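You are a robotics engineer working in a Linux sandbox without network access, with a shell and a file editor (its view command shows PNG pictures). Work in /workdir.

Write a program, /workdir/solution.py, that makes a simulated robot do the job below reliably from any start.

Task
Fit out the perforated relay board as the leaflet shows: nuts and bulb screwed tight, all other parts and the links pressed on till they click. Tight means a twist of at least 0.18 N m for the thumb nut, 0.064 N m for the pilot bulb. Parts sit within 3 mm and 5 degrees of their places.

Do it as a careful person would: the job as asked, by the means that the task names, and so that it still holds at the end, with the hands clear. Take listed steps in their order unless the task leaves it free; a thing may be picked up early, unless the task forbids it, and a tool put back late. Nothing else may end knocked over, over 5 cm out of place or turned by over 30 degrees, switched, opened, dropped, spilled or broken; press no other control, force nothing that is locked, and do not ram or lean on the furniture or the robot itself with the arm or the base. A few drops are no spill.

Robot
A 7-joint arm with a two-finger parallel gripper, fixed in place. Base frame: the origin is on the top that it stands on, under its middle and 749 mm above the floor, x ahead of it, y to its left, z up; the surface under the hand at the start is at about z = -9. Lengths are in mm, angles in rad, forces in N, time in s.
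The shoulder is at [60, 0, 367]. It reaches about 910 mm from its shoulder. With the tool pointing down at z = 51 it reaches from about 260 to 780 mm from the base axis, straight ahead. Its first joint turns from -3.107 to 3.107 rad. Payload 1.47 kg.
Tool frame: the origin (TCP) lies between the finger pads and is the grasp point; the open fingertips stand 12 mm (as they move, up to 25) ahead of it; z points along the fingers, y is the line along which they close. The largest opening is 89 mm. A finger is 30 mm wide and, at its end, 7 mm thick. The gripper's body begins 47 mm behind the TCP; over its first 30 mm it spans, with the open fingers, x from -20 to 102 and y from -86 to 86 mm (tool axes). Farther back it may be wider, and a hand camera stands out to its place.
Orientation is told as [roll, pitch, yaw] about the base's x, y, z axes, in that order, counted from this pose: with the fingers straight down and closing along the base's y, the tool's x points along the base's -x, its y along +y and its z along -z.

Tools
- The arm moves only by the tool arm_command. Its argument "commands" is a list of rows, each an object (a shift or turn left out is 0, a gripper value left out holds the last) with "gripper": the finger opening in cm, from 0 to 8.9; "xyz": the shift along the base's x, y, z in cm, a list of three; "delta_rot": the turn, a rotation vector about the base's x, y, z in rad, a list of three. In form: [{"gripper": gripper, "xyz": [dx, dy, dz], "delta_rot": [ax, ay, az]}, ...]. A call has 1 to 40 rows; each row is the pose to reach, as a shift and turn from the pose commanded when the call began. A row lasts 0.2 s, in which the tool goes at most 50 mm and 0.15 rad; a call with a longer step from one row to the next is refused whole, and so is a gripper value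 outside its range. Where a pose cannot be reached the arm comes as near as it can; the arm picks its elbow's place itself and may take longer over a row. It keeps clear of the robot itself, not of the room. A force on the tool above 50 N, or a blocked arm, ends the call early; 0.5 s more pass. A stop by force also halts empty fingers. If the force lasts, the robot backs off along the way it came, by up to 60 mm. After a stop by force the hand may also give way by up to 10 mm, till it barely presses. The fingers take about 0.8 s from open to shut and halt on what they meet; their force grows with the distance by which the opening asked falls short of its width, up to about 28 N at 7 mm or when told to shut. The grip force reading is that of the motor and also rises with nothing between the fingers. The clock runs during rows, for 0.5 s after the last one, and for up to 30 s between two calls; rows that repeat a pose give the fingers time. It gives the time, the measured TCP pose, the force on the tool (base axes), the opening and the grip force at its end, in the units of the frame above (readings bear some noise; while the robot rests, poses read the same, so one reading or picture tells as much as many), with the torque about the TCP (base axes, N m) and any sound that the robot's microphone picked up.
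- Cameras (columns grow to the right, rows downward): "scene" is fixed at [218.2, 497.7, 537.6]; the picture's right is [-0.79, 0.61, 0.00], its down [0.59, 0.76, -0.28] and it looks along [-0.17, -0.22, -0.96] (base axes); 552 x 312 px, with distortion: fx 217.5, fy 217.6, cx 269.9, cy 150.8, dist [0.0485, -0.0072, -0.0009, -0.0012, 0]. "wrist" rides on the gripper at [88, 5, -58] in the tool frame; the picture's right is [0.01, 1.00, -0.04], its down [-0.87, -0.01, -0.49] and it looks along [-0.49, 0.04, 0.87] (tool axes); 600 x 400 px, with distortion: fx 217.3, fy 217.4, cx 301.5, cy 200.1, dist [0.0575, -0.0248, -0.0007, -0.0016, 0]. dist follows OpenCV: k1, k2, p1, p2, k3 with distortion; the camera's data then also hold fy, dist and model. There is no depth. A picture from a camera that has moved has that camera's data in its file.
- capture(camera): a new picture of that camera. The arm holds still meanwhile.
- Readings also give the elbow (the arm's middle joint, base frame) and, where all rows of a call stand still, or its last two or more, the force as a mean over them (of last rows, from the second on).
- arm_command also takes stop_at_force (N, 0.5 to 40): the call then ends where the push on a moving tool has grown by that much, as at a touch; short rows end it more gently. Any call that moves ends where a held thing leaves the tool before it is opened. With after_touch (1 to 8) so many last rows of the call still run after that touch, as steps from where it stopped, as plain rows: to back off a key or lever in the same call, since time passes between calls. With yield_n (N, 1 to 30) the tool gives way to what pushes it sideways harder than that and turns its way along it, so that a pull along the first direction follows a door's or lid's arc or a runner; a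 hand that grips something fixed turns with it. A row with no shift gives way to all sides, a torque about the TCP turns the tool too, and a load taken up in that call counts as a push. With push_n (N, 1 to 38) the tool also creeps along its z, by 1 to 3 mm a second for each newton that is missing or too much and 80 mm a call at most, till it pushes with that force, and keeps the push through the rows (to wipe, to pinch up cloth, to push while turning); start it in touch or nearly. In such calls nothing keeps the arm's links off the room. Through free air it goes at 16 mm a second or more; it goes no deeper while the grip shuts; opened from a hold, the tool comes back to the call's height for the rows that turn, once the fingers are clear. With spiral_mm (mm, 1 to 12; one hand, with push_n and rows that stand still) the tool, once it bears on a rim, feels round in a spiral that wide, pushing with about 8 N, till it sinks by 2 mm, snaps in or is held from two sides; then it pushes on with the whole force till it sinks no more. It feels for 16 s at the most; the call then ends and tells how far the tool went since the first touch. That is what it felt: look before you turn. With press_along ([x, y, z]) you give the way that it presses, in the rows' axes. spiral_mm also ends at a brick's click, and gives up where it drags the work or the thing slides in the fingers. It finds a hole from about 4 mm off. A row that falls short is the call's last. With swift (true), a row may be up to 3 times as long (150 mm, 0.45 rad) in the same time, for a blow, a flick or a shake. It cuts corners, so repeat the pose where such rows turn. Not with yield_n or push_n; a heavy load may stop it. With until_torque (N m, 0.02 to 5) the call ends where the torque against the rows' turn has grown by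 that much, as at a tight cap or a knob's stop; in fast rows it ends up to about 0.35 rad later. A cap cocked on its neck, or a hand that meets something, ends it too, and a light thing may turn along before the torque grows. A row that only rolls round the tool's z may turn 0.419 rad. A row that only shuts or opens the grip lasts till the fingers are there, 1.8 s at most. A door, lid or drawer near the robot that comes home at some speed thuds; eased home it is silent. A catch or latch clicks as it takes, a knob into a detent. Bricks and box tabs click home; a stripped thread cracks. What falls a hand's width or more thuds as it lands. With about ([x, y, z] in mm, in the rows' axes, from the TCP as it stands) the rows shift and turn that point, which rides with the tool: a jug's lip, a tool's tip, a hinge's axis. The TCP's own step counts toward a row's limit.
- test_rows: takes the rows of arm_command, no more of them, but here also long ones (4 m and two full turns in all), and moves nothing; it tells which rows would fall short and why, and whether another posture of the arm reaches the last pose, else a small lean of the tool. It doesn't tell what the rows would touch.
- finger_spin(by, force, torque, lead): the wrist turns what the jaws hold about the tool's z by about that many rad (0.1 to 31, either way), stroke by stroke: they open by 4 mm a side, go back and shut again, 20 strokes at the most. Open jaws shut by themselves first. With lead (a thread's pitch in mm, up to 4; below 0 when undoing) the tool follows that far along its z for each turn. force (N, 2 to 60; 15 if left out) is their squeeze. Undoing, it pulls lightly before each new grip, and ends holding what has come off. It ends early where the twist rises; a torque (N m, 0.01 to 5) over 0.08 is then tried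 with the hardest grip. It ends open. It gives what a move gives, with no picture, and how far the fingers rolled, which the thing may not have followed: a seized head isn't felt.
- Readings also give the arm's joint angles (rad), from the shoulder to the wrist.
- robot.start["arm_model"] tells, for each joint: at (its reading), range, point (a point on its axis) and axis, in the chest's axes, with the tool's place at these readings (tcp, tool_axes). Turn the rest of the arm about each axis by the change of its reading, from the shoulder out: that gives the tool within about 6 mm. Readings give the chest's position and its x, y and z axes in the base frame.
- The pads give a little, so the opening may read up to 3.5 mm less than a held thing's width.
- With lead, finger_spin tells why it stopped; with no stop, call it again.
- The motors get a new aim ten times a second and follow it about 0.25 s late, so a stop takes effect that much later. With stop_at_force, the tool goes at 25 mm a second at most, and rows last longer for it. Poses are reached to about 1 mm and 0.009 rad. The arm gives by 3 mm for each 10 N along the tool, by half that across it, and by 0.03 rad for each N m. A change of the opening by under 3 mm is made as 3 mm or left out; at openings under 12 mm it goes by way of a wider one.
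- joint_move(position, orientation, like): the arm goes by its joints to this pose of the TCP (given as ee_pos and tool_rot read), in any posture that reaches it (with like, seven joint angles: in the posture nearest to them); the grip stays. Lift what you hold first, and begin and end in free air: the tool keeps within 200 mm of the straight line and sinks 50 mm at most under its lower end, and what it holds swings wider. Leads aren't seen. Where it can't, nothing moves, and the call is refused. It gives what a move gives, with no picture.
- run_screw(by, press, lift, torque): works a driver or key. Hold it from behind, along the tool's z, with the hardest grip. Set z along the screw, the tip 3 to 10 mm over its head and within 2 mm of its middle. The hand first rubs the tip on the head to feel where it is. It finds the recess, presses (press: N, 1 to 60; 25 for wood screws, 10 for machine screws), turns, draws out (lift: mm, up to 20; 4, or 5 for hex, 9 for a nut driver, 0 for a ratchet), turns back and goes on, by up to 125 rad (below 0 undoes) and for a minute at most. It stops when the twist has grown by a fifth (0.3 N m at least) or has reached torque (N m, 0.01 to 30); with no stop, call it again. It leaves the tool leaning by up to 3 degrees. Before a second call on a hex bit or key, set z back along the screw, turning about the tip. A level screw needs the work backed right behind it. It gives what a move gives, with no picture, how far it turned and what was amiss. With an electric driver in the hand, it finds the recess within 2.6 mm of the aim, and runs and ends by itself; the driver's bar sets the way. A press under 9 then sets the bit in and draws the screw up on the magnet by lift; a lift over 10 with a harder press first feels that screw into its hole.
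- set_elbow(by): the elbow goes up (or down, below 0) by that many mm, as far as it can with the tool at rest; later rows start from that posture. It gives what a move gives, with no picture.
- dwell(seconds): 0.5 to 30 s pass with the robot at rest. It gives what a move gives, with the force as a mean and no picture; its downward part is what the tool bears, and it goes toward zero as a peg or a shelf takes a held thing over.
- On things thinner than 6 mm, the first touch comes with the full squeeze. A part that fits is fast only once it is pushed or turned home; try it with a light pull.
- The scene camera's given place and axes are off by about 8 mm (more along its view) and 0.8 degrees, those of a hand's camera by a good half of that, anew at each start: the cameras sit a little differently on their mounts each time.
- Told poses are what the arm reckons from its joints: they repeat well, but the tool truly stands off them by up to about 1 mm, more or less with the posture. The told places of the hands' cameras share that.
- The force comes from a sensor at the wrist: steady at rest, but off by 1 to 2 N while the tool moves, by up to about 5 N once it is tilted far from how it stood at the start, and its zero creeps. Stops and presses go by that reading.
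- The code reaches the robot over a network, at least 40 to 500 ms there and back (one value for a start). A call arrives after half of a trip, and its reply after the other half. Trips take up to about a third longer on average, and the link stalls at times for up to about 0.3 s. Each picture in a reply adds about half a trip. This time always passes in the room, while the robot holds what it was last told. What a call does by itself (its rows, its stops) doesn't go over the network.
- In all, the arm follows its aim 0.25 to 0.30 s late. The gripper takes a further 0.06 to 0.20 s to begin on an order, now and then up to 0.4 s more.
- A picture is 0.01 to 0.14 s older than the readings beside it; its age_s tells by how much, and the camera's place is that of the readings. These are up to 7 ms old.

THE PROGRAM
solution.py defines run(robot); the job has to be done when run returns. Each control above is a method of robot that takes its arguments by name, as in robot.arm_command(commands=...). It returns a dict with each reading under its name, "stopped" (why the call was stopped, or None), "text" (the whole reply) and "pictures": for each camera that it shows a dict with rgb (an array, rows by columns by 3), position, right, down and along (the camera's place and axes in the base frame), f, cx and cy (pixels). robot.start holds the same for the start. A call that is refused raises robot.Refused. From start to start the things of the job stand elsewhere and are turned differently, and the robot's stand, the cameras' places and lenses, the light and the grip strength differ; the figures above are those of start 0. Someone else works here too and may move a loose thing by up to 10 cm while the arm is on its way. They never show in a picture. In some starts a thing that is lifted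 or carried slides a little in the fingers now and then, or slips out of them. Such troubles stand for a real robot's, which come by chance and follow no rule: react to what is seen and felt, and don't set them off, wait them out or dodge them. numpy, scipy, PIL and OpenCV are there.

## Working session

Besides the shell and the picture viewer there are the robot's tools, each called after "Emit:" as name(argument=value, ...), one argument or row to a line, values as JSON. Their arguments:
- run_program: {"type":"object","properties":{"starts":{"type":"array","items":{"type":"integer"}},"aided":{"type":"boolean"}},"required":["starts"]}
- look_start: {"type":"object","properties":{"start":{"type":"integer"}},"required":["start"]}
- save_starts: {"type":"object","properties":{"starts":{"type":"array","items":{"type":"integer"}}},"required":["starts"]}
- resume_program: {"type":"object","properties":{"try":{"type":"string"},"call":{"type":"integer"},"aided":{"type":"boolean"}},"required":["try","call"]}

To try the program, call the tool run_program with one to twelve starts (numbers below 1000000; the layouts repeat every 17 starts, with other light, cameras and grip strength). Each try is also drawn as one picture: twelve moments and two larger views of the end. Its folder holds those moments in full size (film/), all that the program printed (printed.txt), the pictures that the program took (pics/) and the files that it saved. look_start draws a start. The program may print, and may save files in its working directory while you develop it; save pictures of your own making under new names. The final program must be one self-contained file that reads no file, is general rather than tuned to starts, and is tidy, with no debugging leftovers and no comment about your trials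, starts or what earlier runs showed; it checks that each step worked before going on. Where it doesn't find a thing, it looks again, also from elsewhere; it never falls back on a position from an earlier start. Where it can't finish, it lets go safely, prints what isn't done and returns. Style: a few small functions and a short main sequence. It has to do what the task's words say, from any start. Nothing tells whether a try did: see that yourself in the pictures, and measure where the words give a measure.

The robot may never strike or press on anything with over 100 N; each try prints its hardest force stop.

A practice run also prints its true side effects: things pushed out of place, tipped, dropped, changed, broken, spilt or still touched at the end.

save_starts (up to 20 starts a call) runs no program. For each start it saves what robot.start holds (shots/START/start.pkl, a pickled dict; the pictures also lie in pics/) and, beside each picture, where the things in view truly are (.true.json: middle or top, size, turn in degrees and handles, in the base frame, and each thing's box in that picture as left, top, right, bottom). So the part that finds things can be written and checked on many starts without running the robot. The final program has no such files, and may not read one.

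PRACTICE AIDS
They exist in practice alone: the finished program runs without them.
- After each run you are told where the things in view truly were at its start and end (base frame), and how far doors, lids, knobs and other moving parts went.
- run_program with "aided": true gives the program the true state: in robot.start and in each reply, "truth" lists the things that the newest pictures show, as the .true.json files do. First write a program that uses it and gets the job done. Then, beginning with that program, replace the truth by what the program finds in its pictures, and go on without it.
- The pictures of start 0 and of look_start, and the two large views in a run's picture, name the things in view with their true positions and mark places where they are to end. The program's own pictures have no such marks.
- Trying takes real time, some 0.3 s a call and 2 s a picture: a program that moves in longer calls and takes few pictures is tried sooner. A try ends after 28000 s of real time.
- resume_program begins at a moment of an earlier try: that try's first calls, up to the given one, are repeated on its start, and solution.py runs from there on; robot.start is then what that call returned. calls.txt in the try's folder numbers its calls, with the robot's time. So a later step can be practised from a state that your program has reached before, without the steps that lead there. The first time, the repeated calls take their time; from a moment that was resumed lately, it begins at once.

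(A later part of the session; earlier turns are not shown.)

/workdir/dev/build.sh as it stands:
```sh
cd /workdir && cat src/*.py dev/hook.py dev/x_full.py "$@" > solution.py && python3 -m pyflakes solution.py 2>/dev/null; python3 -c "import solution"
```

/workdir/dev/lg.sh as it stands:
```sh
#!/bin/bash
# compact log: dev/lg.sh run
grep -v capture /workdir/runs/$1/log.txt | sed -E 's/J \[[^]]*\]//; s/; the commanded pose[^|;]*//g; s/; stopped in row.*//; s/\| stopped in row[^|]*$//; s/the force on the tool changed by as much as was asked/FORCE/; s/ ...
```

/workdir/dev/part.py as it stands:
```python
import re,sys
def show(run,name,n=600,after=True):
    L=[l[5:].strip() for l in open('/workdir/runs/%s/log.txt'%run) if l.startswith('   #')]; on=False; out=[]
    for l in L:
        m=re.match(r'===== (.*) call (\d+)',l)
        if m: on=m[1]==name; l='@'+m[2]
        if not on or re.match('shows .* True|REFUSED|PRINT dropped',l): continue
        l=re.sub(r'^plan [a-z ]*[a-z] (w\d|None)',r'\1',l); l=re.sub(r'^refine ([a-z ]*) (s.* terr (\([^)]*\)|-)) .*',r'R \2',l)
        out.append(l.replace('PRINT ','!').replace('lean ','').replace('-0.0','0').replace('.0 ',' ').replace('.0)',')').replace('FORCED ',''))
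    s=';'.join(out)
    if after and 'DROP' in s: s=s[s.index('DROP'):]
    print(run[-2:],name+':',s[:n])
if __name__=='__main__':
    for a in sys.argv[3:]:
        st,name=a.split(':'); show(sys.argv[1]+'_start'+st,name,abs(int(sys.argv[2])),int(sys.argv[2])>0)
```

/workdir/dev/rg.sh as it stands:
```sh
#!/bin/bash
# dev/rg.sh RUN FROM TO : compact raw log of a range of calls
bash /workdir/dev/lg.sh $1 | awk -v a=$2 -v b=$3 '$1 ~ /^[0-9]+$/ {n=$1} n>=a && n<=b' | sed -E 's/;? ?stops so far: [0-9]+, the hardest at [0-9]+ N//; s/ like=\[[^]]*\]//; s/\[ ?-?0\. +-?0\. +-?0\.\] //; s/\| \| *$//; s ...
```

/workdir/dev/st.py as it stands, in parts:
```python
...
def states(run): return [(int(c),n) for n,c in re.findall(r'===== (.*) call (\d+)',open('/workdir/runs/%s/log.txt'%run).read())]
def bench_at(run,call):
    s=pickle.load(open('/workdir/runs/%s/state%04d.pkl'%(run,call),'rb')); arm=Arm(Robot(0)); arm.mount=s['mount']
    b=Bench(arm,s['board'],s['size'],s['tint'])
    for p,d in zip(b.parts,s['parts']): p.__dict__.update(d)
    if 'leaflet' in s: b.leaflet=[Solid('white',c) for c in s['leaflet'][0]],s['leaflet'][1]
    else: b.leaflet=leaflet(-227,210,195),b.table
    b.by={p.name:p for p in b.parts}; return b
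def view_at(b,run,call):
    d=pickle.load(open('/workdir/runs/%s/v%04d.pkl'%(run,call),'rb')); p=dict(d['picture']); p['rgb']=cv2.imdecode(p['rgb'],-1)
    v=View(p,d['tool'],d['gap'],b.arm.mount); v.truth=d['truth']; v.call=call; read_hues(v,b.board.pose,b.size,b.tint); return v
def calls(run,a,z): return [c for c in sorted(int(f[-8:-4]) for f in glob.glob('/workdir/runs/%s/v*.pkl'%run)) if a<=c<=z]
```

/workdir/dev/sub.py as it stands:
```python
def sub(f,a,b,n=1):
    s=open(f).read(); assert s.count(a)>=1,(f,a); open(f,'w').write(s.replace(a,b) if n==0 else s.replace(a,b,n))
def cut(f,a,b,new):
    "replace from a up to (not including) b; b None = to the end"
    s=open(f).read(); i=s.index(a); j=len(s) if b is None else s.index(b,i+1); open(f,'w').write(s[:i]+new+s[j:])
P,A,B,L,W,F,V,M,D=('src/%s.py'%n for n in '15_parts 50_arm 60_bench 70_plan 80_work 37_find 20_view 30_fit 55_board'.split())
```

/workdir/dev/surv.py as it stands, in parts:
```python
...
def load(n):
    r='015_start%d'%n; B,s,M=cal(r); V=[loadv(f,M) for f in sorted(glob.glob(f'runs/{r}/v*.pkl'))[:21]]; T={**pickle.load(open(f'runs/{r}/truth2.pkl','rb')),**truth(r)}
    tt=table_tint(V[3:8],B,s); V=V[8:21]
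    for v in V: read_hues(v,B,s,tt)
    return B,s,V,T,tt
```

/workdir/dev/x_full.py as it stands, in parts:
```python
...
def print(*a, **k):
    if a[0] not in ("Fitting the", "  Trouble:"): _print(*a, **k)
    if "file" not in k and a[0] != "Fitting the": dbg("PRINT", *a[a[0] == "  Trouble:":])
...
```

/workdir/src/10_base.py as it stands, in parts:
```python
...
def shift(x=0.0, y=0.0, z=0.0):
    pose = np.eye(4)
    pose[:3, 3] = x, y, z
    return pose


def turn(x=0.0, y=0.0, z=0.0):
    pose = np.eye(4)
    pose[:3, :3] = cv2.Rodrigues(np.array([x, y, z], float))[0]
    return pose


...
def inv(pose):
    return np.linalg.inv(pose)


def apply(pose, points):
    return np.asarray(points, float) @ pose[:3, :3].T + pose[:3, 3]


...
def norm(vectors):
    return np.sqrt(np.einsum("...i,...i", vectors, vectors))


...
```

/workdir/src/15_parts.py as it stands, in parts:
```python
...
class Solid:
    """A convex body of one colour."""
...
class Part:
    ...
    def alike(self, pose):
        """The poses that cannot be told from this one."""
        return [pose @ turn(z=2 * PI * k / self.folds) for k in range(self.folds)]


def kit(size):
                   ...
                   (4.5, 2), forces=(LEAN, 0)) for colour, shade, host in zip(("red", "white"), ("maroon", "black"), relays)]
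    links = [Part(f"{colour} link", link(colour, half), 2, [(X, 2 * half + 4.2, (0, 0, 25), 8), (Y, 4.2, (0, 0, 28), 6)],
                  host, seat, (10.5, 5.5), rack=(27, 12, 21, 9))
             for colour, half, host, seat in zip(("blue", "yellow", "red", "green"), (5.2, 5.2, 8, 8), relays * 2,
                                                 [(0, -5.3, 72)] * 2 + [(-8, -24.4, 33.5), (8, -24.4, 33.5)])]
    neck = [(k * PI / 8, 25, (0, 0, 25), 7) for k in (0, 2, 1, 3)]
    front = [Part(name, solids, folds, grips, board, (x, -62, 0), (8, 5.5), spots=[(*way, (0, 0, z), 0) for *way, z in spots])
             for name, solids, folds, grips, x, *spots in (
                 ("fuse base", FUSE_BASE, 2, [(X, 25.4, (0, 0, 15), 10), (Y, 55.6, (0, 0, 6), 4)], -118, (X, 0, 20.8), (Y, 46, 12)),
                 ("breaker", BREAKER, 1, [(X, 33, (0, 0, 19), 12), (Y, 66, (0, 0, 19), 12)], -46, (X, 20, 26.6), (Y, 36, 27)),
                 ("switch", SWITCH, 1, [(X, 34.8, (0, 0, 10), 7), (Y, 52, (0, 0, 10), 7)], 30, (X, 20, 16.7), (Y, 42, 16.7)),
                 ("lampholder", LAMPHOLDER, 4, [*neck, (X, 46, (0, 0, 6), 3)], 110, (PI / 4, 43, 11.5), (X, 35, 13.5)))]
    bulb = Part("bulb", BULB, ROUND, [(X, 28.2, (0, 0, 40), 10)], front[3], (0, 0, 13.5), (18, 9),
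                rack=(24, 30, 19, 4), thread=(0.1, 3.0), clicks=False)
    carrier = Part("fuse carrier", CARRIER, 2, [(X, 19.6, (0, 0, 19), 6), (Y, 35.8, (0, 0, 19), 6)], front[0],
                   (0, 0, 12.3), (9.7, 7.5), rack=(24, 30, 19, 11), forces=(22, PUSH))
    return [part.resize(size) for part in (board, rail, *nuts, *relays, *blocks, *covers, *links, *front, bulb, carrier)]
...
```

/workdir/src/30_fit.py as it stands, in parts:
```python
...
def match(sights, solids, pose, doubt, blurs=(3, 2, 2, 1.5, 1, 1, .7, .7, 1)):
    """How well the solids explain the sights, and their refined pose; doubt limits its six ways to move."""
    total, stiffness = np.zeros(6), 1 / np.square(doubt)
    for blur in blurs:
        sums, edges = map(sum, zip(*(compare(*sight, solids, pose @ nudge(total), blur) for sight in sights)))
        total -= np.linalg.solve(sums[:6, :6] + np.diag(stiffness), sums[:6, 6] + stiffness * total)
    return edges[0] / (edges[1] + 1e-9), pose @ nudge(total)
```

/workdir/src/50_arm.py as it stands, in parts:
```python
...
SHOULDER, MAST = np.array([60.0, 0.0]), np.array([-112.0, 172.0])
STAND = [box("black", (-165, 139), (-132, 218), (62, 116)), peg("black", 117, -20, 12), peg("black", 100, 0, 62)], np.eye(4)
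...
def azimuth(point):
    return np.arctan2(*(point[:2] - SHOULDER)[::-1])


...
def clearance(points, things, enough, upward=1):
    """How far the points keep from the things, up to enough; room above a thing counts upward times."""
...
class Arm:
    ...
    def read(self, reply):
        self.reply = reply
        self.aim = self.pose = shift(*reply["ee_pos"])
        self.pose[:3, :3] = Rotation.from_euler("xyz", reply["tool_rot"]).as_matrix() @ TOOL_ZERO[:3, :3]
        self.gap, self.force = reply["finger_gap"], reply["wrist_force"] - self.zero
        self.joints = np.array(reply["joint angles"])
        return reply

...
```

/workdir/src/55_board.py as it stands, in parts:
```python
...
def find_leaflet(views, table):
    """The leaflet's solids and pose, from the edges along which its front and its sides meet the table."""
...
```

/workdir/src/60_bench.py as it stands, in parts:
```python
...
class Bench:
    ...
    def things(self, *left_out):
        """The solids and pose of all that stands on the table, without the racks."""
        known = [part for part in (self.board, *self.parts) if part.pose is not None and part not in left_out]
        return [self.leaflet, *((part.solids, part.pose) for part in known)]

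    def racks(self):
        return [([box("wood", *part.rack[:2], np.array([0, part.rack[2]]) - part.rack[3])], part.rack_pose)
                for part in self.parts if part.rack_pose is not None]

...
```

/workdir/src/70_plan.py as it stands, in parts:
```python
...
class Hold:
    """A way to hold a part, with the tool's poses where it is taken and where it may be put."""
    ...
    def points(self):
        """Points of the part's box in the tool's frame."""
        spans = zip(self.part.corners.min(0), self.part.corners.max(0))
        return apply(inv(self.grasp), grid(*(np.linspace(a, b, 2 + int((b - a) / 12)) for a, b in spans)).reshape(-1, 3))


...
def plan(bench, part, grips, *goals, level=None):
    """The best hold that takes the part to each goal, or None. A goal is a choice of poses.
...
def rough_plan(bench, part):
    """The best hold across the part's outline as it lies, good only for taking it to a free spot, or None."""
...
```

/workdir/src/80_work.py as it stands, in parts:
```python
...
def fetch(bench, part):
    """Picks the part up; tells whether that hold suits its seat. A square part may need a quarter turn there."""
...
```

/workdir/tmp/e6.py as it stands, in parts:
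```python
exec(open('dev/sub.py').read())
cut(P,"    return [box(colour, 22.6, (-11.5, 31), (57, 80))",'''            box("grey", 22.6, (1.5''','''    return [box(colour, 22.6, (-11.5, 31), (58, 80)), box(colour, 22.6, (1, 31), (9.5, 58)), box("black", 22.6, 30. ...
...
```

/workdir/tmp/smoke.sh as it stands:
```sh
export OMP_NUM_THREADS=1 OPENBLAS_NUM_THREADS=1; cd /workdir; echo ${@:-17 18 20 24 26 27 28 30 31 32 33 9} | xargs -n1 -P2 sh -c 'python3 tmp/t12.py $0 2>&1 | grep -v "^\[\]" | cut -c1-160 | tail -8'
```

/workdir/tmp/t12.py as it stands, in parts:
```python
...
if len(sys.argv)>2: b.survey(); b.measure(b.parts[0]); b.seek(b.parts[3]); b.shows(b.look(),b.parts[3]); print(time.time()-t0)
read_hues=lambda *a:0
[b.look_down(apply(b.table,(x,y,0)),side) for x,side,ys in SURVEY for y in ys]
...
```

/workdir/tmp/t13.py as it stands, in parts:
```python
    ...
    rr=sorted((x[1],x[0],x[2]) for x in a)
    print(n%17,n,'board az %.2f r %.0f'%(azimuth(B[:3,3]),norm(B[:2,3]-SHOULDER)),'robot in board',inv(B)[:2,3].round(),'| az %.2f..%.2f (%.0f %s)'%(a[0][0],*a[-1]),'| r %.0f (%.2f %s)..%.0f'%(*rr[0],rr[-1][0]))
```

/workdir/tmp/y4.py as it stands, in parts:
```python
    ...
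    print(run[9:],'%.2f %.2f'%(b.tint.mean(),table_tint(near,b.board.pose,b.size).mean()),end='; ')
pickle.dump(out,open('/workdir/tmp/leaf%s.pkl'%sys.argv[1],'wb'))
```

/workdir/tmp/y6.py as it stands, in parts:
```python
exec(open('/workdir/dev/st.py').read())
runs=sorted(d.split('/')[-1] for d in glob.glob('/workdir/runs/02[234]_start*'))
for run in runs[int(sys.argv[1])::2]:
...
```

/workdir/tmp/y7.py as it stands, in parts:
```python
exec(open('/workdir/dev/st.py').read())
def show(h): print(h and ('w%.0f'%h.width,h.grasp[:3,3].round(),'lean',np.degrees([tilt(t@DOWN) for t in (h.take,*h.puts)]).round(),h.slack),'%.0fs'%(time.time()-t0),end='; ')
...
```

```bash
cd /workdir && cat > dev/fin.py <<'E'
import re,sys,glob,math
for d in sorted(glob.glob('/workdir/runs/%s_start*'%sys.argv[1])):
    L=[l for l in open(d+'/log.txt') if 'FINAL' in l]; out=[]
    for n,v in re.findall(r'(\w+)\(([^)]*)\)',L[0] if L else ''):
        x=list(map(float,v.split()))
        if math.hypot(*x[:3])>1.7 or max(map(abs,x[3:]))>2.4: out.append('%s(%s)'%(n,v))
    print(d.split('start')[1],*out[:5],end=' | ')
E
python3 dev/fin.py 024; bash dev/rg.sh 024_start107 487 512 170 | grep -v joint_m
```

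```text
102 | 103 | 104 | 105 rai(184.1 -45.9 -13.4 92.0 12.0) rignut(147.5 -158.4 -16.4 0.0 0.0) grerel(-207.8 104.5 -16.5 -6.0 0.0) blurel(-188.6 53.4 -16.5 17.0 0.0) greblo(210.6 -35.5 -16.7 18.0 0.0) | 106 | 107 | 108 | 109 whicov(2.0 -0.1 -0.6 0.0 1.0) yellin(1.9 0.4 0.0 0.6 1.0) | 110 | 111 greblo(360.5 -211.5 -17.1 58.7 0.0) | 487 n25 [ 0. 0. -24.8] saf=4 -> [347.8 -197.6 126.0] [0.003 -0.002 3.091] F [0.6 -0.3 0.9] [0.05 0.09 0.01] g 16.7 28.0 | row 13: FORCE
 # t 2.7 (0.3 0.1) o1
 # slide 0.0 (-0.8 -0.6 1.0 0.0 0.0)
489 n5 [-0. 0.3 -2. ] -> [348.7 -197.6 126.0] [0.003 0.0 3.091] F [1.5 0.2 5.5] [0.1 0.11 0.01] g 16.7 28.1 
490 n4 [-0.6 0.4 -1.6] -> [349.0 -197.2 125.8] [0.005 0.001 3.091] F [1.6 0.6 7.6] [0.1 0.08 0.01] g 16.7 27.8 
491 n3 [-0.8 0.1 -0.8] -> [349.2 -197.4 125.7] [0.005 0.001 3.093] F [1.8 1.1 9.4] [0.08 0.1 0.01] g 16.7 27.8 
492 n3 [ 2.8 -0.9 3.7] -> [348.8 -197.2 125.9] [0.003 -0.002 3.091] F [0.8 -0.3 1.5] [0.08 0.09 0.01] g 16.7 28.2 
 # p9/2 2.6 (-0.1 1.0) o1
493 n8 [0. 0. 0.] push_n=8 press_along=[ 0 0 -1] spiral_mm=3.5 -> [350.6 -197.7 125.1] [0.004 0.009 3.077] F [1.7 0.9 9.2] [0.1 0.1 0.01] g 16.7 28.0 | | ; went: [-0.6, 0
 # spiral OUT 1.8 (0.3 2.9) o1
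494 n3 [0.2 0.2 2. ] -> [350.3 -196.9 125.2] [0.005 0.0 3.087] F [1.4 0.6 5.2] [0.06 0.09 0.01] g 16.7 27.5 
495 n1 [0. 0. 0.] g2.22 -> [350.3 -197.0 125.1] [0.003 -0.003 3.086] F [0.5 -0.3 1.0] [0.06 0.09 0.01] g 22.3 0.1 
496 n3 [ 0. 0. 23.1] -> [348.4 -196.3 145.7] [0.003 -0.002 3.086] F [0.5 -0.5 0.8] [0.07 0.09 0.01] g 22.3 0.1 
 # PRESS_ON red cover
 # plan red cover w0 lean 0 0 o0 s7.0
498 n2 [ 0. -0. -0.] g0.0 saf=10 -> [348.0 -197.5 154.0] [0.004 -0.002 2.567] F [0.7 -0.5 0.9] [0.08 0.12 0.02] g 0.0 20.0 
499 n6 [ 0. 0. -14.1] saf=5 -> [348.3 -197.4 139.6] [0.004 -0.002 2.567] F [0.6 -0.5 1.0] [0.08 0.1 0.01] g 0.0 19.8 
500 n14 [ 0. 0. -14.] saf=4 -> [347.3 -197.5 131.7] [0.004 0.0 2.567] F [1.1 -0.1 1.9] [0.06 0.09 0.01] g 0.0 21.7 | row 10: FORCE
 # t o1
501 n5 [ 0.5 0.3 -2. ] -> [348.8 -197.7 131.2] [0.004 0.0 2.567] F [0.2 -0.3 5.7] [0.08 0.12 0.01] g 0.0 22.1 
502 n5 [-0.9 0.4 -2. ] -> [348.8 -197.4 131.0] [0.003 0.003 2.567] F [0.3 -0.8 9.7] [0.05 0.13 0.01] g 0.0 22.0 
503 n5 [-0.9 0.1 -2. ] -> [348.8 -198.0 130.8] [0.003 0.003 2.569] F [-0.1 0.4 12.1] [0.07 0.09 0.01] g 0.0 21.8 
504 n6 [-1. 0.8 -2. ] -> [348.8 -197.5 130.4] [0.007 0.007 2.56] F [-1.1 -0.5 16.5] [0.05 0.11 0.01] g 0.0 21.8 
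505 n6 [-1.2 0.2 -2. ] -> [348.1 -197.5 129.5] [0.0 0.007 2.566] F [-0.2 -0.3 17.8] [0.04 0.13 0.02] g 0.0 21.5 | | heard: snap
506 n5 [ 3.8 -2. 7.2] [-0.01 -0. 0. ] -> [348.6 -198.0 129.9] [0.0 -0.004 2.565] F [-1.0 0.1 7.0] [0.07 0.15 0.02] g 0.0 22.0 
507 n2 [-0.3 0.1 1.2] -> [348.1 -197.5 130.4] [0.007 0.0 2.567] F [0.7 -0.2 1.9] [0.02 0.1 0.0] g 0.0 21.9 
 # p17/2 o0
508 n2 [ 0. 0. 15.1] -> [347.6 -197.5 144.7] [0.007 0.0 2.566] F [0.7 -0.2 1.1] [0.04 0.11 0.01] g 0.0 20.4 
509 n1 [0. 0. 2.1] -> [347.6 -197.6 147.1] [0.007 0.0 2.566] F [0.3 -0.4 1.1] [0.06 0.05 0.01] g 0.0 20.2 
```

```bash
cd /workdir && export OMP_NUM_THREADS=1 OPENBLAS_NUM_THREADS=1 && cat > tmp/y8.py <<'E'
import pickle,glob,re,numpy as np,sys
NM={'rail':'mounting rail','left nut':'thumb nut','right nut':'thumb nut','breaker':'safety breaker','switch':'surface switch','lampholder':'batten lampholder','bulb':'pilot bulb'}
def tn(n): return NM.get(n) or n.replace('relay','overload relay').replace('block','terminal block').replace('link','terminal link').replace('cover','dial cover')
n=0
for d in sorted(glob.glob('/workdir/runs/0*_start*')):
    if not re.match(sys.argv[1],d.split('/')[-1]): continue
    log=open(d+'/log.txt').read(); fetch={}; order=[]; n+=1
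    for name,c in re.findall(r'===== (.*) call (\d+)',log): fetch.setdefault(tn(name),int(c)); order.append((int(c),name))
    first={}; told=set()
    for f in sorted(glob.glob(d+'/v*.pkl')):
        c=int(f[-8:-4])
        for t in pickle.load(open(f,'rb'))['truth'] or []:
            k=t['name']
            if c>fetch.get(k,1e9)+6 or k in told: continue
            old=first.setdefault(k,[])
            near=[o for o in old if np.linalg.norm(np.subtract(o[0]['centre'],t['centre']))<8]
            if near: near[0][1]=c
            elif len(old)<1+(k=='thumb nut'): old.append([t,c])
            else:
                o=min(old,key=lambda o:np.linalg.norm(np.subtract(o[0]['centre'],t['centre']))); told.add(k)
                print(d[-12:].split('start')[1],k,'calls',o[1],c,'fetch',fetch.get(k),'by',np.subtract(t['centre'],o[0]['centre']),'turn',t['yaw']-o[0]['yaw'],'tilt',t['tilt'])
print(n)
E
python3 tmp/y8.py '0(17|18|19|23|24)'
```

```text
46 blue overload relay calls 29 31 fetch 222 by [-59.  -1.   0.] turn 1.0 tilt 0
55 batten lampholder calls 806 811 fetch 806 by [14. 56.  0.] turn -1.0 tilt 0
102 batten lampholder calls 80 83 fetch 941 by [56. 39.  0.] turn 2.0 tilt 0
103 red dial cover calls 454 458 fetch None by [70. 61.  0.] turn 14.0 tilt 0
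104 grey overload relay calls 36 38 fetch 230 by [99. 10.  0.] turn -6.0 tilt 0
106 red dial cover calls 439 441 fetch 459 by [-13. -52.   0.] turn 8.0 tilt 0
108 safety breaker calls 119 159 fetch 868 by [68. 45.  0.] turn -2.0 tilt 0
110 thumb nut calls 119 121 fetch 139 by [-13. -69.   0.] turn -2.0 tilt 0
111 grey terminal block calls 227 263 fetch 573 by [ 12.  11. -15.] turn -176.0 tilt 90
41
```

```bash
cd /workdir && export OMP_NUM_THREADS=1 OPENBLAS_NUM_THREADS=1 && python3 - <<'E'
exec(open('dev/sub.py').read())
sub(P,'''-118, (X, 0, 20.8), (Y, 46, 12)),''','''-118,
                  (X, 0, 20.8), (Y, 12, 20.8), (Y, 46, 12)),''')
E
cat > tmp/y9.py <<'E'
exec(open('/workdir/dev/st.py').read())
rng=np.random.default_rng(int(sys.argv[1])); runs={}
for d in sorted(glob.glob('/workdir/runs/02[234]_start*')):
    if glob.glob(d+'/state*') and not d.endswith('111'): runs[int(d.split('start')[1])%17]=d.split('/')[-1]
T=time.time(); n=0; out=[]
while time.time()-T<540:
    run=runs[rng.choice(list(runs))]; call=states(run)[0][0]; b=bench_at(run,call); p=rng.choice([p for p in b.parts if not p.rack[3]])
    vs=[view_at(b,run,c) for c in calls(run,0,200)[8:27]] if not os.path.exists('/tmp/leaf'+run) else None
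    if vs: l=find_leaflet(vs,b.table); pickle.dump(([s.corners for s in l[0]],l[1]),open('/tmp/leaf'+run,'wb'))
    l=pickle.load(open('/tmp/leaf'+run,'rb')); b.leaflet=[Solid('white',c) for c in l[0]],l[1]
    for q in b.parts[:b.parts.index(p)]: q.pose=q.goal; q.mounted=True
    pts=Hold(p,0,np.eye(4),0,0,0).points()
    for _ in range(50):
        pose=shift(*apply(turn(z=rng.uniform(0,7)),(rng.uniform(50,100),0,0)))@p.pose@turn(z=rng.uniform(-.25,.25))
        if clearance(apply(pose,pts)+[0,0,1],b.things(p)+b.racks()+[STAND],8)>=8: break
    else: continue
    p.pose=pose; n+=1; t0=time.time(); h=plan(b,p,p.grips,p.alike(p.goal))
    if not h:
        r=rough_plan(b,p); print(run[9:],p.name,pose[:2,3].round(),apply(inv(b.table),pose[:3,3])[:2].round(),'az %.2f r %.0f'%(azimuth(pose[:3,3]),norm(pose[:2,3]-SHOULDER)),'rough' if r else 'NONE',flush=True)
print(n,sorted(runs))
E
(python3 tmp/y9.py 0 > tmp/o0 & python3 tmp/y9.py 1 > tmp/o1; wait); cat tmp/o0 tmp/o1 | tr -s ' '
```

```text
109 right nut [ -77. -125.] [ 155. -304.] az -2.40 r 186 NONE
365 [0, 1, 2, 3, 4, 5, 6, 7, 8, 10, 12, 13, 15, 16]
83 white cover [593. 514.] [-300. 228.] az 0.77 r 741 NONE
268 [0, 1, 2, 3, 4, 5, 6, 7, 8, 10, 12, 13, 15, 16]
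```

```bash
cd /workdir && bash dev/build.sh && bash tmp/smoke.sh 18 26 && rm -rf old/src_025 && cp -r src old/src_025
```

```text
26 69.00255298614502 [594] [229, np.float64(273.36831928475004)] descents [np.float64(1196.482850117548)]
red cover there is no way to hold it
['red cover', 'fuse base']
18 79.08053874969482 [561] [213, np.float64(262.6512223072717)] descents [np.float64(1523.6853217560197)]
```

Emit:
run_program(
  starts=[112,113,114,115,116,117,118,119,120,121],
  aided=true,
)

```text
start 112: the program ran to its end; ended at 2362 s after 1107 calls; force stops 0; side effects: none; picture: runs/025_start112/film.png
truly, at the start (base frame, mm): mounting rail middle [345.0, -512.0, 17.0], turned 4.0 degrees; thumb nut middle [462.0, 74.0, 7.0], turned -46.0 degrees; thumb nut middle [242.0, -616.0, 7.0], turned -128.0 degrees; grey overload relay middle [452.0, -92.0, 42.0], turned -92.0 degrees; red dial cover middle [107.0, -461.0, 4.0], turned -96.0 degrees; blue terminal link middle [237.0, 52.0, 27.0], turned -89.0 degrees; red terminal link middle [239.0, -28.0, 27.0], turned -89.0 degrees; blue overload relay middle [459.0, 15.0, 42.0], turned -106.0 degrees; white dial cover middle [414.0, 88.0, 4.0], turned -74.0 degrees; yellow terminal link middle [238.0, 12.0, 27.0], turned -89.0 degrees; green terminal link middle [240.0, -68.0, 27.0], turned -89.0 degrees; grey terminal block middle [303.0, -686.0, 21.0], turned -82.0 degrees; blue terminal block middle [376.0, -570.0, 21.0], turned -48.0 degrees; green terminal block middle [297.0, -614.0, 21.0], turned -87.0 degrees; safety breaker middle [337.0, -91.0, 16.0], turned -86.0 degrees; surface switch middle [347.0, 5.0, 9.0], turned -97.0 degrees
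truly, at the end (base frame, mm): mounting rail middle [380.0, -306.0, 22.0], turned -89.0 degrees; thumb nut middle [383.0, -446.0, 26.0], turned 113.0 degrees; thumb nut middle [377.0, -163.0, 26.0], turned 173.0 degrees; grey overload relay middle [386.0, -217.0, 60.0], turned -89.0 degrees; red dial cover middle [390.0, -204.0, 106.0], turned -4.0 degrees; blue overload relay middle [388.0, -291.0, 60.0], turned -88.0 degrees; white dial cover middle [391.0, -277.0, 105.0], turned -94.0 degrees; grey terminal block middle [381.0, -348.0, 39.0], turned -88.0 degrees; blue terminal block middle [382.0, -379.0, 39.0], turned -88.0 degrees; green terminal block middle [382.0, -410.0, 39.0], turned -88.0 degrees; safety breaker middle [260.0, -259.0, 33.0], turned -89.0 degrees; surface switch middle [261.0, -339.0, 26.0], turned -89.0 degrees; fuse base middle [258.0, -184.0, 26.0], turned -89.0 degrees; fuse carrier middle [258.0, -184.0, 41.0], turned -89.0 degrees; batten lampholder middle [263.0, -423.0, 32.0], turned -89.0 degrees; pilot bulb middle [263.0, -423.0, 59.0], turned -130.0 degrees
All parts are fitted.

start 113: the program ran to its end; ended at 2460 s after 1103 calls; force stops 0; side effects: none; picture: runs/025_start113/film.png
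truly, at the start (base frame, mm): mounting rail middle [331.0, -513.0, 14.0], turned 1.0 degrees; thumb nut middle [275.0, -673.0, 4.0], turned -79.0 degrees; grey overload relay middle [404.0, -104.0, 38.0], turned -93.0 degrees; red dial cover middle [388.0, 94.0, 1.0], turned -73.0 degrees; blue overload relay middle [443.0, 28.0, 38.0], turned -115.0 degrees; white dial cover middle [277.0, 141.0, 1.0], turned -78.0 degrees; grey terminal block middle [284.0, -569.0, 18.0], turned -117.0 degrees; blue terminal block middle [367.0, -602.0, 18.0], turned -85.0 degrees; green terminal block middle [336.0, -719.0, 18.0], turned -84.0 degrees; safety breaker middle [283.0, -90.0, 13.0], turned -100.0 degrees; surface switch middle [305.0, -15.0, 6.0], turned -145.0 degrees; fuse base middle [496.0, -569.0, 6.0], turned 11.0 degrees; fuse carrier middle [388.0, -682.0, 19.0], turned -89.0 degrees; batten lampholder middle [300.0, 93.0, 11.0], turned -95.0 degrees; pilot bulb middle [442.0, -680.0, 30.0], turned -89.0 degrees; relay board leaflet middle [561.0, -244.0, 122.0], turned -89.0 degrees
truly, at the end (base frame, mm): mounting rail middle [353.0, -297.0, 18.0], turned -89.0 degrees; thumb nut middle [349.0, -162.0, 22.0], turned -73.0 degrees; thumb nut middle [356.0, -433.0, 22.0], turned -132.0 degrees; grey overload relay middle [359.0, -213.0, 55.0], turned -89.0 degrees; red dial cover middle [362.0, -199.0, 98.0], turned -86.0 degrees; blue overload relay middle [360.0, -283.0, 55.0], turned -89.0 degrees; white dial cover middle [364.0, -269.0, 98.0], turned -171.0 degrees; grey terminal block middle [354.0, -337.0, 35.0], turned -89.0 degrees; blue terminal block middle [354.0, -367.0, 35.0], turned -89.0 degrees; green terminal block middle [355.0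, -397.0, 35.0], turned -89.0 degrees; safety breaker middle [237.0, -254.0, 29.0], turned -88.0 degrees; surface switch middle [239.0, -330.0, 23.0], turned -89.0 degrees; fuse base middle [236.0, -182.0, 22.0], turned 91.0 degrees; fuse carrier middle [236.0, -182.0, 37.0], turned -89.0 degrees; batten lampholder middle [241.0, -410.0, 28.0], turned -89.0 degrees; pilot bulb middle [241.0, -410.0, 54.0], turned -170.0 degrees
All parts are fitted.

start 114: the program ran to its end; ended at 2348 s after 1174 calls; force stops 1, the hardest at 50 N; side effects: none; picture: runs/025_start114/film.png
truly, at the start (base frame, mm): mounting rail middle [227.0, -287.0, 15.0], turned -30.0 degrees; grey overload relay middle [490.0, 60.0, 38.0], turned -126.0 degrees; red dial cover middle [591.0, 221.0, 2.0], turned -147.0 degrees; blue terminal link middle [423.0, 258.0, 23.0], turned -120.0 degrees; red terminal link middle [386.0, 194.0, 23.0], turned -120.0 degrees; blue overload relay middle [578.0, 144.0, 38.0], turned -137.0 degrees; white dial cover middle [663.0, 155.0, 2.0], turned -84.0 degrees; yellow terminal link middle [405.0, 226.0, 23.0], turned -120.0 degrees; green terminal link middle [367.0, 162.0, 23.0], turned -120.0 degrees; grey terminal block middle [194.0, -325.0, 19.0], turned -146.0 degrees; blue terminal block middle [138.0, -357.0, 19.0], turned -91.0 degrees; safety breaker middle [459.0, 201.0, 14.0], turned 142.0 degrees; surface switch middle [292.0, -419.0, 8.0], turned 147.0 degrees; fuse base middle [494.0, 277.0, 7.0], turned -132.0 degrees; fuse carrier middle [188.0, -462.0, 20.0], turned -120.0 degrees; batten lampholder middle [395.0, 95.0, 12.0], turned -125.0 degrees
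truly, at the end (base frame, mm): mounting rail middle [357.0, -115.0, 19.0], turned -120.0 degrees; thumb nut middle [291.0, -228.0, 23.0], turned -105.0 degrees; thumb nut middle [423.0, -1.0, 23.0], turned -43.0 degrees; grey overload relay middle [404.0, -48.0, 55.0], turned -120.0 degrees; red dial cover middle [414.0, -39.0, 96.0], turned 165.0 degrees; blue terminal link middle [394.0, -42.0, 101.0], turned -120.0 degrees; blue overload relay middle [370.0, -107.0, 55.0], turned -119.0 degrees; white dial cover middle [380.0, -98.0, 97.0], turned -133.0 degrees; yellow terminal link middle [359.0, -101.0, 101.0], turned -119.0 degrees; green terminal link middle [339.0, -99.0, 63.0], turned -119.0 degrees; grey terminal block middle [337.0, -149.0, 35.0], turned 60.0 degrees; blue terminal block middle [322.0, -174.0, 35.0], turned -120.0 degrees; green terminal block middle [308.0, -199.0, 35.0], turned -120.0 degrees; safety breaker middle [284.0, -20.0, 30.0], turned -120.0 degrees; surface switch middle [247.0, -84.0, 23.0], turned -120.0 degrees; fuse base middle [319.0, 40.0, 23.0], turned -120.0 degrees
All parts are fitted.

start 115: the program ran to its end; ended at 2793 s after 1358 calls; force stops 0; side effects: none; picture: runs/025_start115/film.png
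truly, at the start (base frame, mm): mounting rail middle [269.0, -365.0, 12.0], turned -11.0 degrees; thumb nut middle [95.0, -386.0, 2.0], turned -101.0 degrees; grey overload relay middle [423.0, 73.0, 37.0], turned -108.0 degrees; red dial cover middle [329.0, 290.0, -1.0], turned -100.0 degrees; blue terminal link middle [273.0, 217.0, 21.0], turned -101.0 degrees; red terminal link middle [258.0, 141.0, 21.0], turned -101.0 degrees; blue overload relay middle [476.0, 130.0, 37.0], turned -108.0 degrees; white dial cover middle [443.0, 187.0, -1.0], turned -138.0 degrees; yellow terminal link middle [265.0, 179.0, 21.0], turned -101.0 degrees; green terminal link middle [251.0, 103.0, 21.0], turned -101.0 degrees; grey terminal block middle [237.0, -417.0, 16.0], turned -106.0 degrees; blue terminal block middle [278.0, -483.0, 16.0], turned -100.0 degrees; green terminal block middle [196.0, -543.0, 16.0], turned -121.0 degrees; safety breaker middle [312.0, 61.0, 11.0], turned -82.0 degrees; surface switch middle [348.0, 116.0, 5.0], turned -96.0 degrees; fuse base middle [381.0, 247.0, 4.0], turned -116.0 degrees
truly, at the end (base frame, mm): mounting rail middle [336.0, -160.0, 16.0], turned -101.0 degrees; thumb nut middle [362.0, -24.0, 20.0], turned 121.0 degrees; thumb nut middle [311.0, -294.0, 20.0], turned 63.0 degrees; grey overload relay middle [360.0, -77.0, 54.0], turned -101.0 degrees; red dial cover middle [367.0, -65.0, 98.0], turned -159.0 degrees; blue terminal link middle [348.0, -75.0, 103.0], turned -100.0 degrees; red terminal link middle [330.0, -63.0, 63.0], turned -101.0 degrees; blue overload relay middle [347.0, -147.0, 54.0], turned -100.0 degrees; white dial cover middle [353.0, -135.0, 98.0], turned -178.0 degrees; yellow terminal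 link middle [334.0, -145.0, 102.0], turned -100.0 degrees; green terminal link middle [310.0, 89.0, -5.0], turned -88.0 degrees; grey terminal block middle [329.0, -200.0, 33.0], turned 80.0 degrees; blue terminal block middle [323.0, -230.0, 33.0], turned -100.0 degrees; green terminal block middle [318.0, -260.0, 33.0], turned -101.0 degrees; safety breaker middle [231.0, -92.0, 27.0], turned -101.0 degrees; surface switch middle [217.0, -168.0, 21.0], turned -101.0 degrees
Not done: green link

start 116: the program ran to its end; ended at 2165 s after 1090 calls; force stops 0; side effects: none; picture: runs/025_start116/film.png
truly, at the start (base frame, mm): mounting rail middle [343.0, -226.0, 14.0], turned 7.0 degrees; thumb nut middle [277.0, -309.0, 4.0], turned -107.0 degrees; thumb nut middle [210.0, -287.0, 4.0], turned -64.0 degrees; grey overload relay middle [436.0, 217.0, 36.0], turned -85.0 degrees; blue terminal link middle [247.0, 299.0, 21.0], turned -91.0 degrees; blue overload relay middle [431.0, 297.0, 36.0], turned -79.0 degrees; white dial cover middle [421.0, 360.0, 1.0], turned -127.0 degrees; green terminal link middle [246.0, 227.0, 21.0], turned -91.0 degrees; grey terminal block middle [343.0, -287.0, 17.0], turned -85.0 degrees; blue terminal block middle [235.0, -421.0, 17.0], turned -53.0 degrees; safety breaker middle [329.0, 361.0, 12.0], turned -17.0 degrees; surface switch middle [310.0, 258.0, 6.0], turned -67.0 degrees; fuse base middle [478.0, -335.0, 5.0], turned -173.0 degrees; fuse carrier middle [392.0, -407.0, 18.0], turned -91.0 degrees; batten lampholder middle [326.0, 171.0, 11.0], turned -90.0 degrees; pilot bulb middle [443.0, -408.0, 28.0], turned -91.0 degrees
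truly, at the end (base frame, mm): mounting rail middle [369.0, -22.0, 17.0], turned -91.0 degrees; thumb nut middle [367.0, -150.0, 21.0], turned 50.0 degrees; thumb nut middle [373.0, 106.0, 21.0], turned 150.0 degrees; grey overload relay middle [379.0, 57.0, 52.0], turned -91.0 degrees; red dial cover middle [383.0, 69.0, 93.0], turned -134.0 degrees; blue terminal link middle [367.0, 57.0, 97.0], turned -90.0 degrees; blue overload relay middle [377.0, -9.0, 52.0], turned -92.0 degrees; white dial cover middle [381.0, 3.0, 93.0], turned -179.0 degrees; yellow terminal link middle [365.0, -9.0, 97.0], turned -91.0 degrees; green terminal link middle [347.0, -16.0, 60.0], turned -91.0 degrees; grey terminal block middle [369.0, -60.0, 33.0], turned -91.0 degrees; blue terminal block middle [368.0, -89.0, 33.0], turned -91.0 degrees; green terminal block middle [368.0, -117.0, 33.0], turned -91.0 degrees; safety breaker middle [263.0, 24.0, 27.0], turned -91.0 degrees; surface switch middle [261.0, -48.0, 21.0], turned -91.0 degrees; fuse base middle [264.0, 92.0, 21.0], turned -91.0 degrees
All parts are fitted.

start 117: the program ran to its end; ended at 1978 s after 1102 calls; force stops 0; side effects: none; picture: runs/025_start117/film.png
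truly, at the start (base frame, mm): mounting rail middle [325.0, 31.0, 13.0], turned -8.0 degrees; thumb nut middle [189.0, 3.0, 3.0], turned -129.0 degrees; thumb nut middle [336.0, -68.0, 3.0], turned -115.0 degrees; grey overload relay middle [463.0, 454.0, 36.0], turned -79.0 degrees; red dial cover middle [334.0, 546.0, -1.0], turned -124.0 degrees; blue terminal link middle [296.0, 611.0, 21.0], turned -98.0 degrees; red terminal link middle [281.0, 499.0, 21.0], turned -98.0 degrees; blue overload relay middle [480.0, 540.0, 36.0], turned -96.0 degrees; white dial cover middle [554.0, 554.0, -1.0], turned -103.0 degrees; yellow terminal link middle [291.0, 574.0, 21.0], turned -98.0 degrees; green terminal link middle [286.0, 536.0, 21.0], turned -98.0 degrees; grey terminal block middle [159.0, -138.0, 16.0], turned -112.0 degrees; blue terminal block middle [292.0, -96.0, 16.0], turned -97.0 degrees; green terminal block middle [290.0, -40.0, 16.0], turned -117.0 degrees; safety breaker middle [347.0, 435.0, 11.0], turned -112.0 degrees; surface switch middle [380.0, 500.0, 5.0], turned -106.0 degrees
truly, at the end (base frame, mm): mounting rail middle [379.0, 240.0, 17.0], turned -97.0 degrees; thumb nut middle [397.0, 374.0, 20.0], turned -134.0 degrees; thumb nut middle [362.0, 107.0, 20.0], turned -101.0 degrees; grey overload relay middle [398.0, 322.0, 53.0], turned -98.0 degrees; blue overload relay middle [389.0, 253.0, 53.0], turned -98.0 degrees; green terminal link middle [356.0, 249.0, 62.0], turned -97.0 degrees; grey terminal block middle [374.0, 200.0, 33.0], turned 82.0 degrees; blue terminal block middle [370.0, 171.0, 33.0], turned 82.0 degrees; green terminal block middle [366.0, 141.0, 33.0], turned -98.0 degrees; safety breaker middle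 [273.0, 301.0, 27.0], turned -97.0 degrees; surface switch middle [263.0, 225.0, 21.0], turned -97.0 degrees; fuse base middle [282.0, 372.0, 20.0], turned -98.0 degrees; fuse carrier middle [282.0, 372.0, 35.0], turned -98.0 degrees; batten lampholder middle [253.0, 146.0, 26.0], turned -97.0 degrees; pilot bulb middle [253.0, 146.0, 52.0], turned 35.0 degrees; relay board leaflet middle [608.0, 283.0, 124.0], turned -94.0 degrees
All parts are fitted.

start 118: the program ran to its end; ended at 2148 s after 1095 calls; force stops 0; side effects: none; picture: runs/025_start118/film.png
truly, at the start (base frame, mm): mounting rail middle [306.0, -441.0, 9.0], turned -7.0 degrees; thumb nut middle [97.0, -395.0, 0.0], turned -134.0 degrees; thumb nut middle [300.0, -617.0, 0.0], turned -115.0 degrees; grey overload relay middle [434.0, -21.0, 35.0], turned -93.0 degrees; red dial cover middle [414.0, 181.0, -4.0], turned -71.0 degrees; blue terminal link middle [240.0, 99.0, 19.0], turned 88.0 degrees; red terminal link middle [238.0, 59.0, 19.0], turned -92.0 degrees; blue overload relay middle [469.0, 95.0, 35.0], turned -66.0 degrees; white dial cover middle [532.0, 81.0, -4.0], turned -104.0 degrees; yellow terminal link middle [241.0, 139.0, 19.0], turned 88.0 degrees; green terminal link middle [237.0, 19.0, 19.0], turned -92.0 degrees; grey terminal block middle [301.0, -503.0, 14.0], turned -115.0 degrees; blue terminal block middle [236.0, -613.0, 14.0], turned -64.0 degrees; green terminal block middle [302.0, -561.0, 14.0], turned -111.0 degrees; safety breaker middle [469.0, -532.0, 9.0], turned 23.0 degrees; surface switch middle [326.0, 92.0, 2.0], turned -115.0 degrees
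truly, at the end (base frame, mm): mounting rail middle [362.0, -226.0, 14.0], turned -92.0 degrees; thumb nut middle [368.0, -84.0, 18.0], turned 26.0 degrees; thumb nut middle [357.0, -368.0, 18.0], turned -40.0 degrees; grey overload relay middle [374.0, -138.0, 53.0], turned -92.0 degrees; red dial cover middle [379.0, -124.0, 98.0], turned -82.0 degrees; blue terminal link middle [360.0, -138.0, 103.0], turned -92.0 degrees; red terminal link middle [341.0, -129.0, 62.0], turned -92.0 degrees; blue overload relay middle [371.0, -212.0, 53.0], turned -92.0 degrees; white dial cover middle [376.0, -198.0, 98.0], turned -108.0 degrees; yellow terminal link middle [357.0, -211.0, 103.0], turned 89.0 degrees; green terminal link middle [337.0, -219.0, 62.0], turned 88.0 degrees; grey terminal block middle [361.0, -268.0, 32.0], turned -92.0 degrees; blue terminal block middle [360.0, -300.0, 32.0], turned -92.0 degrees; green terminal block middle [359.0, -332.0, 32.0], turned -92.0 degrees; safety breaker middle [244.0, -173.0, 26.0], turned -92.0 degrees; surface switch middle [241.0, -253.0, 19.0], turned -92.0 degrees
All parts are fitted.

start 119: the program ran to its end; ended at 2411 s after 1257 calls; force stops 1, the hardest at 60 N; side effects: none; picture: runs/025_start119/film.png
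truly, at the start (base frame, mm): mounting rail middle [355.0, 71.0, 10.0], turned 31.0 degrees; thumb nut middle [190.0, -78.0, 1.0], turned -41.0 degrees; thumb nut middle [321.0, -63.0, 1.0], turned -89.0 degrees; grey overload relay middle [151.0, 584.0, 35.0], turned 131.0 degrees; red dial cover middle [259.0, 592.0, -3.0], turned -76.0 degrees; blue terminal link middle [-32.0, 507.0, 19.0], turned -59.0 degrees; red terminal link middle [8.0, 440.0, 19.0], turned -59.0 degrees; blue overload relay middle [207.0, 536.0, 35.0], turned 108.0 degrees; white dial cover middle [77.0, 656.0, -3.0], turned -45.0 degrees; green terminal link middle [29.0, 407.0, 19.0], turned -59.0 degrees; grey terminal block middle [353.0, 13.0, 14.0], turned -40.0 degrees; blue terminal block middle [426.0, -126.0, 14.0], turned -46.0 degrees; green terminal block middle [409.0, -53.0, 14.0], turned -56.0 degrees; safety breaker middle [106.0, 432.0, 9.0], turned -50.0 degrees; surface switch middle [67.0, 490.0, 3.0], turned -60.0 degrees; fuse base middle [20.0, 570.0, 2.0], turned -49.0 degrees
truly, at the end (base frame, mm): mounting rail middle [268.0, 270.0, 15.0], turned -59.0 degrees; thumb nut middle [196.0, 389.0, 19.0], turned -30.0 degrees; thumb nut middle [340.0, 151.0, 19.0], turned 46.0 degrees; grey overload relay middle [230.0, 349.0, 53.0], turned -59.0 degrees; red dial cover middle [226.0, 363.0, 97.0], turned 161.0 degrees; blue overload relay middle [267.0, 287.0, 53.0], turned -59.0 degrees; white dial cover middle [264.0, 300.0, 97.0], turned -98.0 degrees; yellow terminal link middle [256.0, 280.0, 102.0], turned -58.0 degrees; green terminal link middle [243.0, 263.0, 62.0], turned -58.0 degrees; grey terminal block middle [289.0, 235.0, 32.0], turned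 121.0 degrees; blue terminal block middle [305.0, 208.0, 32.0], turned -59.0 degrees; green terminal block middle [321.0, 182.0, 32.0], turned 122.0 degrees; safety breaker middle [143.0, 249.0, 26.0], turned -59.0 degrees; surface switch middle [183.0, 182.0, 19.0], turned -59.0 degrees; fuse base middle [104.0, 313.0, 19.0], turned -59.0 degrees; fuse carrier middle [104.0, 313.0, 33.0], turned -59.0 degrees
All parts are fitted.

start 120: the program ran to its end; ended at 2088 s after 1063 calls; force stops 0; side effects: none; picture: runs/025_start120/film.png
truly, at the start (base frame, mm): mounting rail middle [484.0, 52.0, 14.0], turned 64.0 degrees; thumb nut middle [349.0, -111.0, 8.0], turned 5.0 degrees; thumb nut middle [495.0, -118.0, 8.0], turned -62.0 degrees; grey overload relay middle [199.0, 419.0, 43.0], turned -38.0 degrees; red dial cover middle [206.0, 506.0, 4.0], turned -70.0 degrees; blue terminal link middle [-33.0, 344.0, 27.0], turned -39.0 degrees; red terminal link middle [29.0, 294.0, 27.0], turned -39.0 degrees; blue overload relay middle [128.0, 486.0, 43.0], turned -50.0 degrees; white dial cover middle [117.0, 549.0, 4.0], turned -26.0 degrees; yellow terminal link middle [-2.0, 319.0, 27.0], turned -39.0 degrees; green terminal link middle [61.0, 269.0, 27.0], turned -39.0 degrees; grey terminal block middle [540.0, 29.0, 22.0], turned -26.0 degrees; blue terminal block middle [578.0, 23.0, 22.0], turned -20.0 degrees; green terminal block middle [625.0, -93.0, 22.0], turned -21.0 degrees; safety breaker middle [148.0, 310.0, 17.0], turned -41.0 degrees; surface switch middle [72.0, 388.0, 10.0], turned -57.0 degrees
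truly, at the end (base frame, mm): mounting rail middle [333.0, 225.0, 22.0], turned -39.0 degrees; thumb nut middle [221.0, 314.0, 26.0], turned -53.0 degrees; thumb nut middle [444.0, 137.0, 26.0], turned -172.0 degrees; grey overload relay middle [269.0, 287.0, 61.0], turned -39.0 degrees; red dial cover middle [261.0, 299.0, 107.0], turned -154.0 degrees; blue terminal link middle [260.0, 276.0, 112.0], turned -39.0 degrees; red terminal link middle [241.0, 266.0, 70.0], turned -39.0 degrees; blue overload relay middle [326.0, 241.0, 61.0], turned -39.0 degrees; white dial cover middle [318.0, 252.0, 107.0], turned -51.0 degrees; yellow terminal link middle [318.0, 230.0, 112.0], turned -38.0 degrees; green terminal link middle [312.0, 209.0, 70.0], turned 141.0 degrees; grey terminal block middle [366.0, 199.0, 40.0], turned -39.0 degrees; blue terminal block middle [390.0, 179.0, 40.0], turned -38.0 degrees; green terminal block middle [415.0, 159.0, 40.0], turned -38.0 degrees; safety breaker middle [220.0, 162.0, 34.0], turned -39.0 degrees; surface switch middle [282.0, 112.0, 27.0], turned -39.0 degrees
All parts are fitted.

start 121: the program ran to its end; ended at 2210 s after 1100 calls; force stops 0; side effects: none; picture: runs/025_start121/film.png
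truly, at the start (base frame, mm): mounting rail middle [345.0, -314.0, 10.0], turned -6.0 degrees; thumb nut middle [353.0, 254.0, 0.0], turned -70.0 degrees; grey overload relay middle [457.0, 219.0, 34.0], turned 89.0 degrees; red dial cover middle [377.0, 309.0, -4.0], turned -88.0 degrees; blue overload relay middle [443.0, 131.0, 34.0], turned 99.0 degrees; grey terminal block middle [297.0, -388.0, 14.0], turned -55.0 degrees; blue terminal block middle [297.0, -510.0, 14.0], turned -48.0 degrees; green terminal block middle [339.0, -418.0, 14.0], turned -79.0 degrees; safety breaker middle [434.0, -396.0, 9.0], turned 4.0 degrees; surface switch middle [290.0, 204.0, 2.0], turned -79.0 degrees; fuse base middle [274.0, 302.0, 1.0], turned -97.0 degrees; fuse carrier middle [393.0, -479.0, 15.0], turned -88.0 degrees; batten lampholder middle [330.0, 143.0, 7.0], turned -73.0 degrees; pilot bulb middle [449.0, -478.0, 26.0], turned -88.0 degrees; relay board leaflet middle [600.0, -66.0, 115.0], turned -90.0 degrees
truly, at the end (base frame, mm): mounting rail middle [357.0, -95.0, 14.0], turned -88.0 degrees; thumb nut middle [362.0, -234.0, 18.0], turned -2.0 degrees; grey overload relay middle [363.0, -9.0, 52.0], turned -89.0 degrees; red dial cover middle [367.0, 5.0, 96.0], turned -128.0 degrees; blue terminal link middle [350.0, -9.0, 101.0], turned -89.0 degrees; red terminal link middle [330.0, -2.0, 61.0], turned -89.0 degrees; blue overload relay middle [365.0, -81.0, 52.0], turned -89.0 degrees; white dial cover middle [369.0, -67.0, 96.0], turned -47.0 degrees; yellow terminal link middle [352.0, -81.0, 101.0], turned -88.0 degrees; green terminal link middle [333.0, -90.0, 61.0], turned -89.0 degrees; grey terminal block middle [359.0, -136.0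, 31.0], turned -88.0 degrees; blue terminal block middle [359.0, -167.0, 31.0], turned -88.0 degrees; green terminal block middle [360.0, -198.0, 31.0], turned -88.0 degrees; safety breaker middle [239.0, -52.0, 25.0], turned -88.0 degrees; surface switch middle [242.0, -130.0, 18.0], turned -88.0 degrees; fuse base middle [237.0, 22.0, 18.0], turned 92.0 degrees
All parts are fitted.
```

```bash
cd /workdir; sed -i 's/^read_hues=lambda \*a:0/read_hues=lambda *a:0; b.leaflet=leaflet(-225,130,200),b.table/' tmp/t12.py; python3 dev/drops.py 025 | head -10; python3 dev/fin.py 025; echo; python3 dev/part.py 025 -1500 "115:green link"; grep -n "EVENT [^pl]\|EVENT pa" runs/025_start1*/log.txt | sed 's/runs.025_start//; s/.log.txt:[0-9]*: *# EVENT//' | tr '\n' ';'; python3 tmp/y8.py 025
```

```text
112 ok:  | 
113 ok:  | 
114 ok:  | lampholder(ND) not seen in it*1
115 ok:  | grey block(ND) not go on*1 | !green link slipped out of*1,no way to hold*7
116 ok:  | 
117 ok:  | red cover(ND) moved*1
118 ok:  | 
119 ok:  | left nut slipped out of*1 | switch(ND) not seen in it*1
120 ok:  | 
121 ok:  | 
112 redcov(1.7 0.1 -0.0 0.0 0.0) | 113 | 114 grelin(1.3 -0.0 -1.1 1.2 0.0) | 115 grelin(-232.5 -47.6 -68.5 12.7 90.0) | 116 | 117 | 118 | 119 rignut(0.3 1.2 1.5 0.0 0.0) bre(1.9 -0.1 0.2 0.2 0.0) | 120 | 121 fuscar(-0.1 -0.9 0.7 0.3 3.0) | 
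15 green link: @776;w21 5 6 o6 s7.0;EVENT left the tool 786;!it has slipped out of the fingers;seated blue relay q0.57 off (0 0.5 -0.3) terr (0.3 0.2 0.2 0.3 0);X q0.80 t90 (-0.1 0.1 -0.7 0.1 90);@814;None;None;None;None;None;!there is no way to hold it;seated blue relay q0.56 off (0 0.3 0) terr (0.2 0.2 0.2 0.3 0);X q0.70 t90 (0.1 0.1 -0.7 -0.1 90);@839;None;None;None;None;None;!there is no way to hold it;seated blue relay q0.56 off (-0.2 0.4 -0.1) terr (0.3 0.2 0.2 0.3 0);X q0.60 t90 (0 0.1 -0.6 -0.1 90);@864;None;None;None;None;None;!there is no way to hold it;seated blue relay q0.57 off (0 0.5 -0.4) terr (0.3 0.1 0.2 0.2 0);X q0.49 t90 (0.1 0.1 -0.7 -0.2 90);X q0.49 t90 (0 0.2 -0.7 0.4 90);@895;None;None;None;None;None;!there is no way to hold it;seated blue relay q0.56 off (0.1 0.5 0) terr (0.2 0.1 0.2 0.3 0);X q0.44 t90 (0.1 0.1 -0.6 0 90);X q0.42 t90 (0.1 0.2 -0.7 0.3 90);@927;None;None;None;None;None;!there is no way to hold it;seated blue relay q0.56 off (0.1 0.4 0) terr (0.2 0.2 0.2 0.2 0);X q0.36 t90 (0 0.1 -0.7 0.1 90);X q0.36 t90 (0 0.1 -0.7 0.4 90);@959;None;None;None;None;None;!there is no way to hold it;seated blue relay q0.57 off (-0.1 0.4 -0.3) terr (0.3 0.2 0.2 0.2 0);X q0.30 t90 (-0.1 0.1 -0.7 0 90);X q0.30 t90 (-0.1 0.2 -0.6 0.4 90);@991;None;None;None;None;None;!there is no way to hold it;R s0.73 q0.66 d1.4 terr -
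114 passed its limit at 50 961;119 passed its limit at 60 1031;112 safety breaker calls 127 162 fetch 849 by [-37.   3.   0.] turn 0.0 tilt 0
117 red dial cover calls 455 458 fetch 455 by [45. 28.  0.] turn -10.0 tilt 0
118 red dial cover calls 455 459 fetch 479 by [ 80. -37.   0.] turn 14.0 tilt 0
121 grey overload relay calls 37 39 fetch 236 by [ 94. -26.   0.] turn 2.0 tilt 0
10
```

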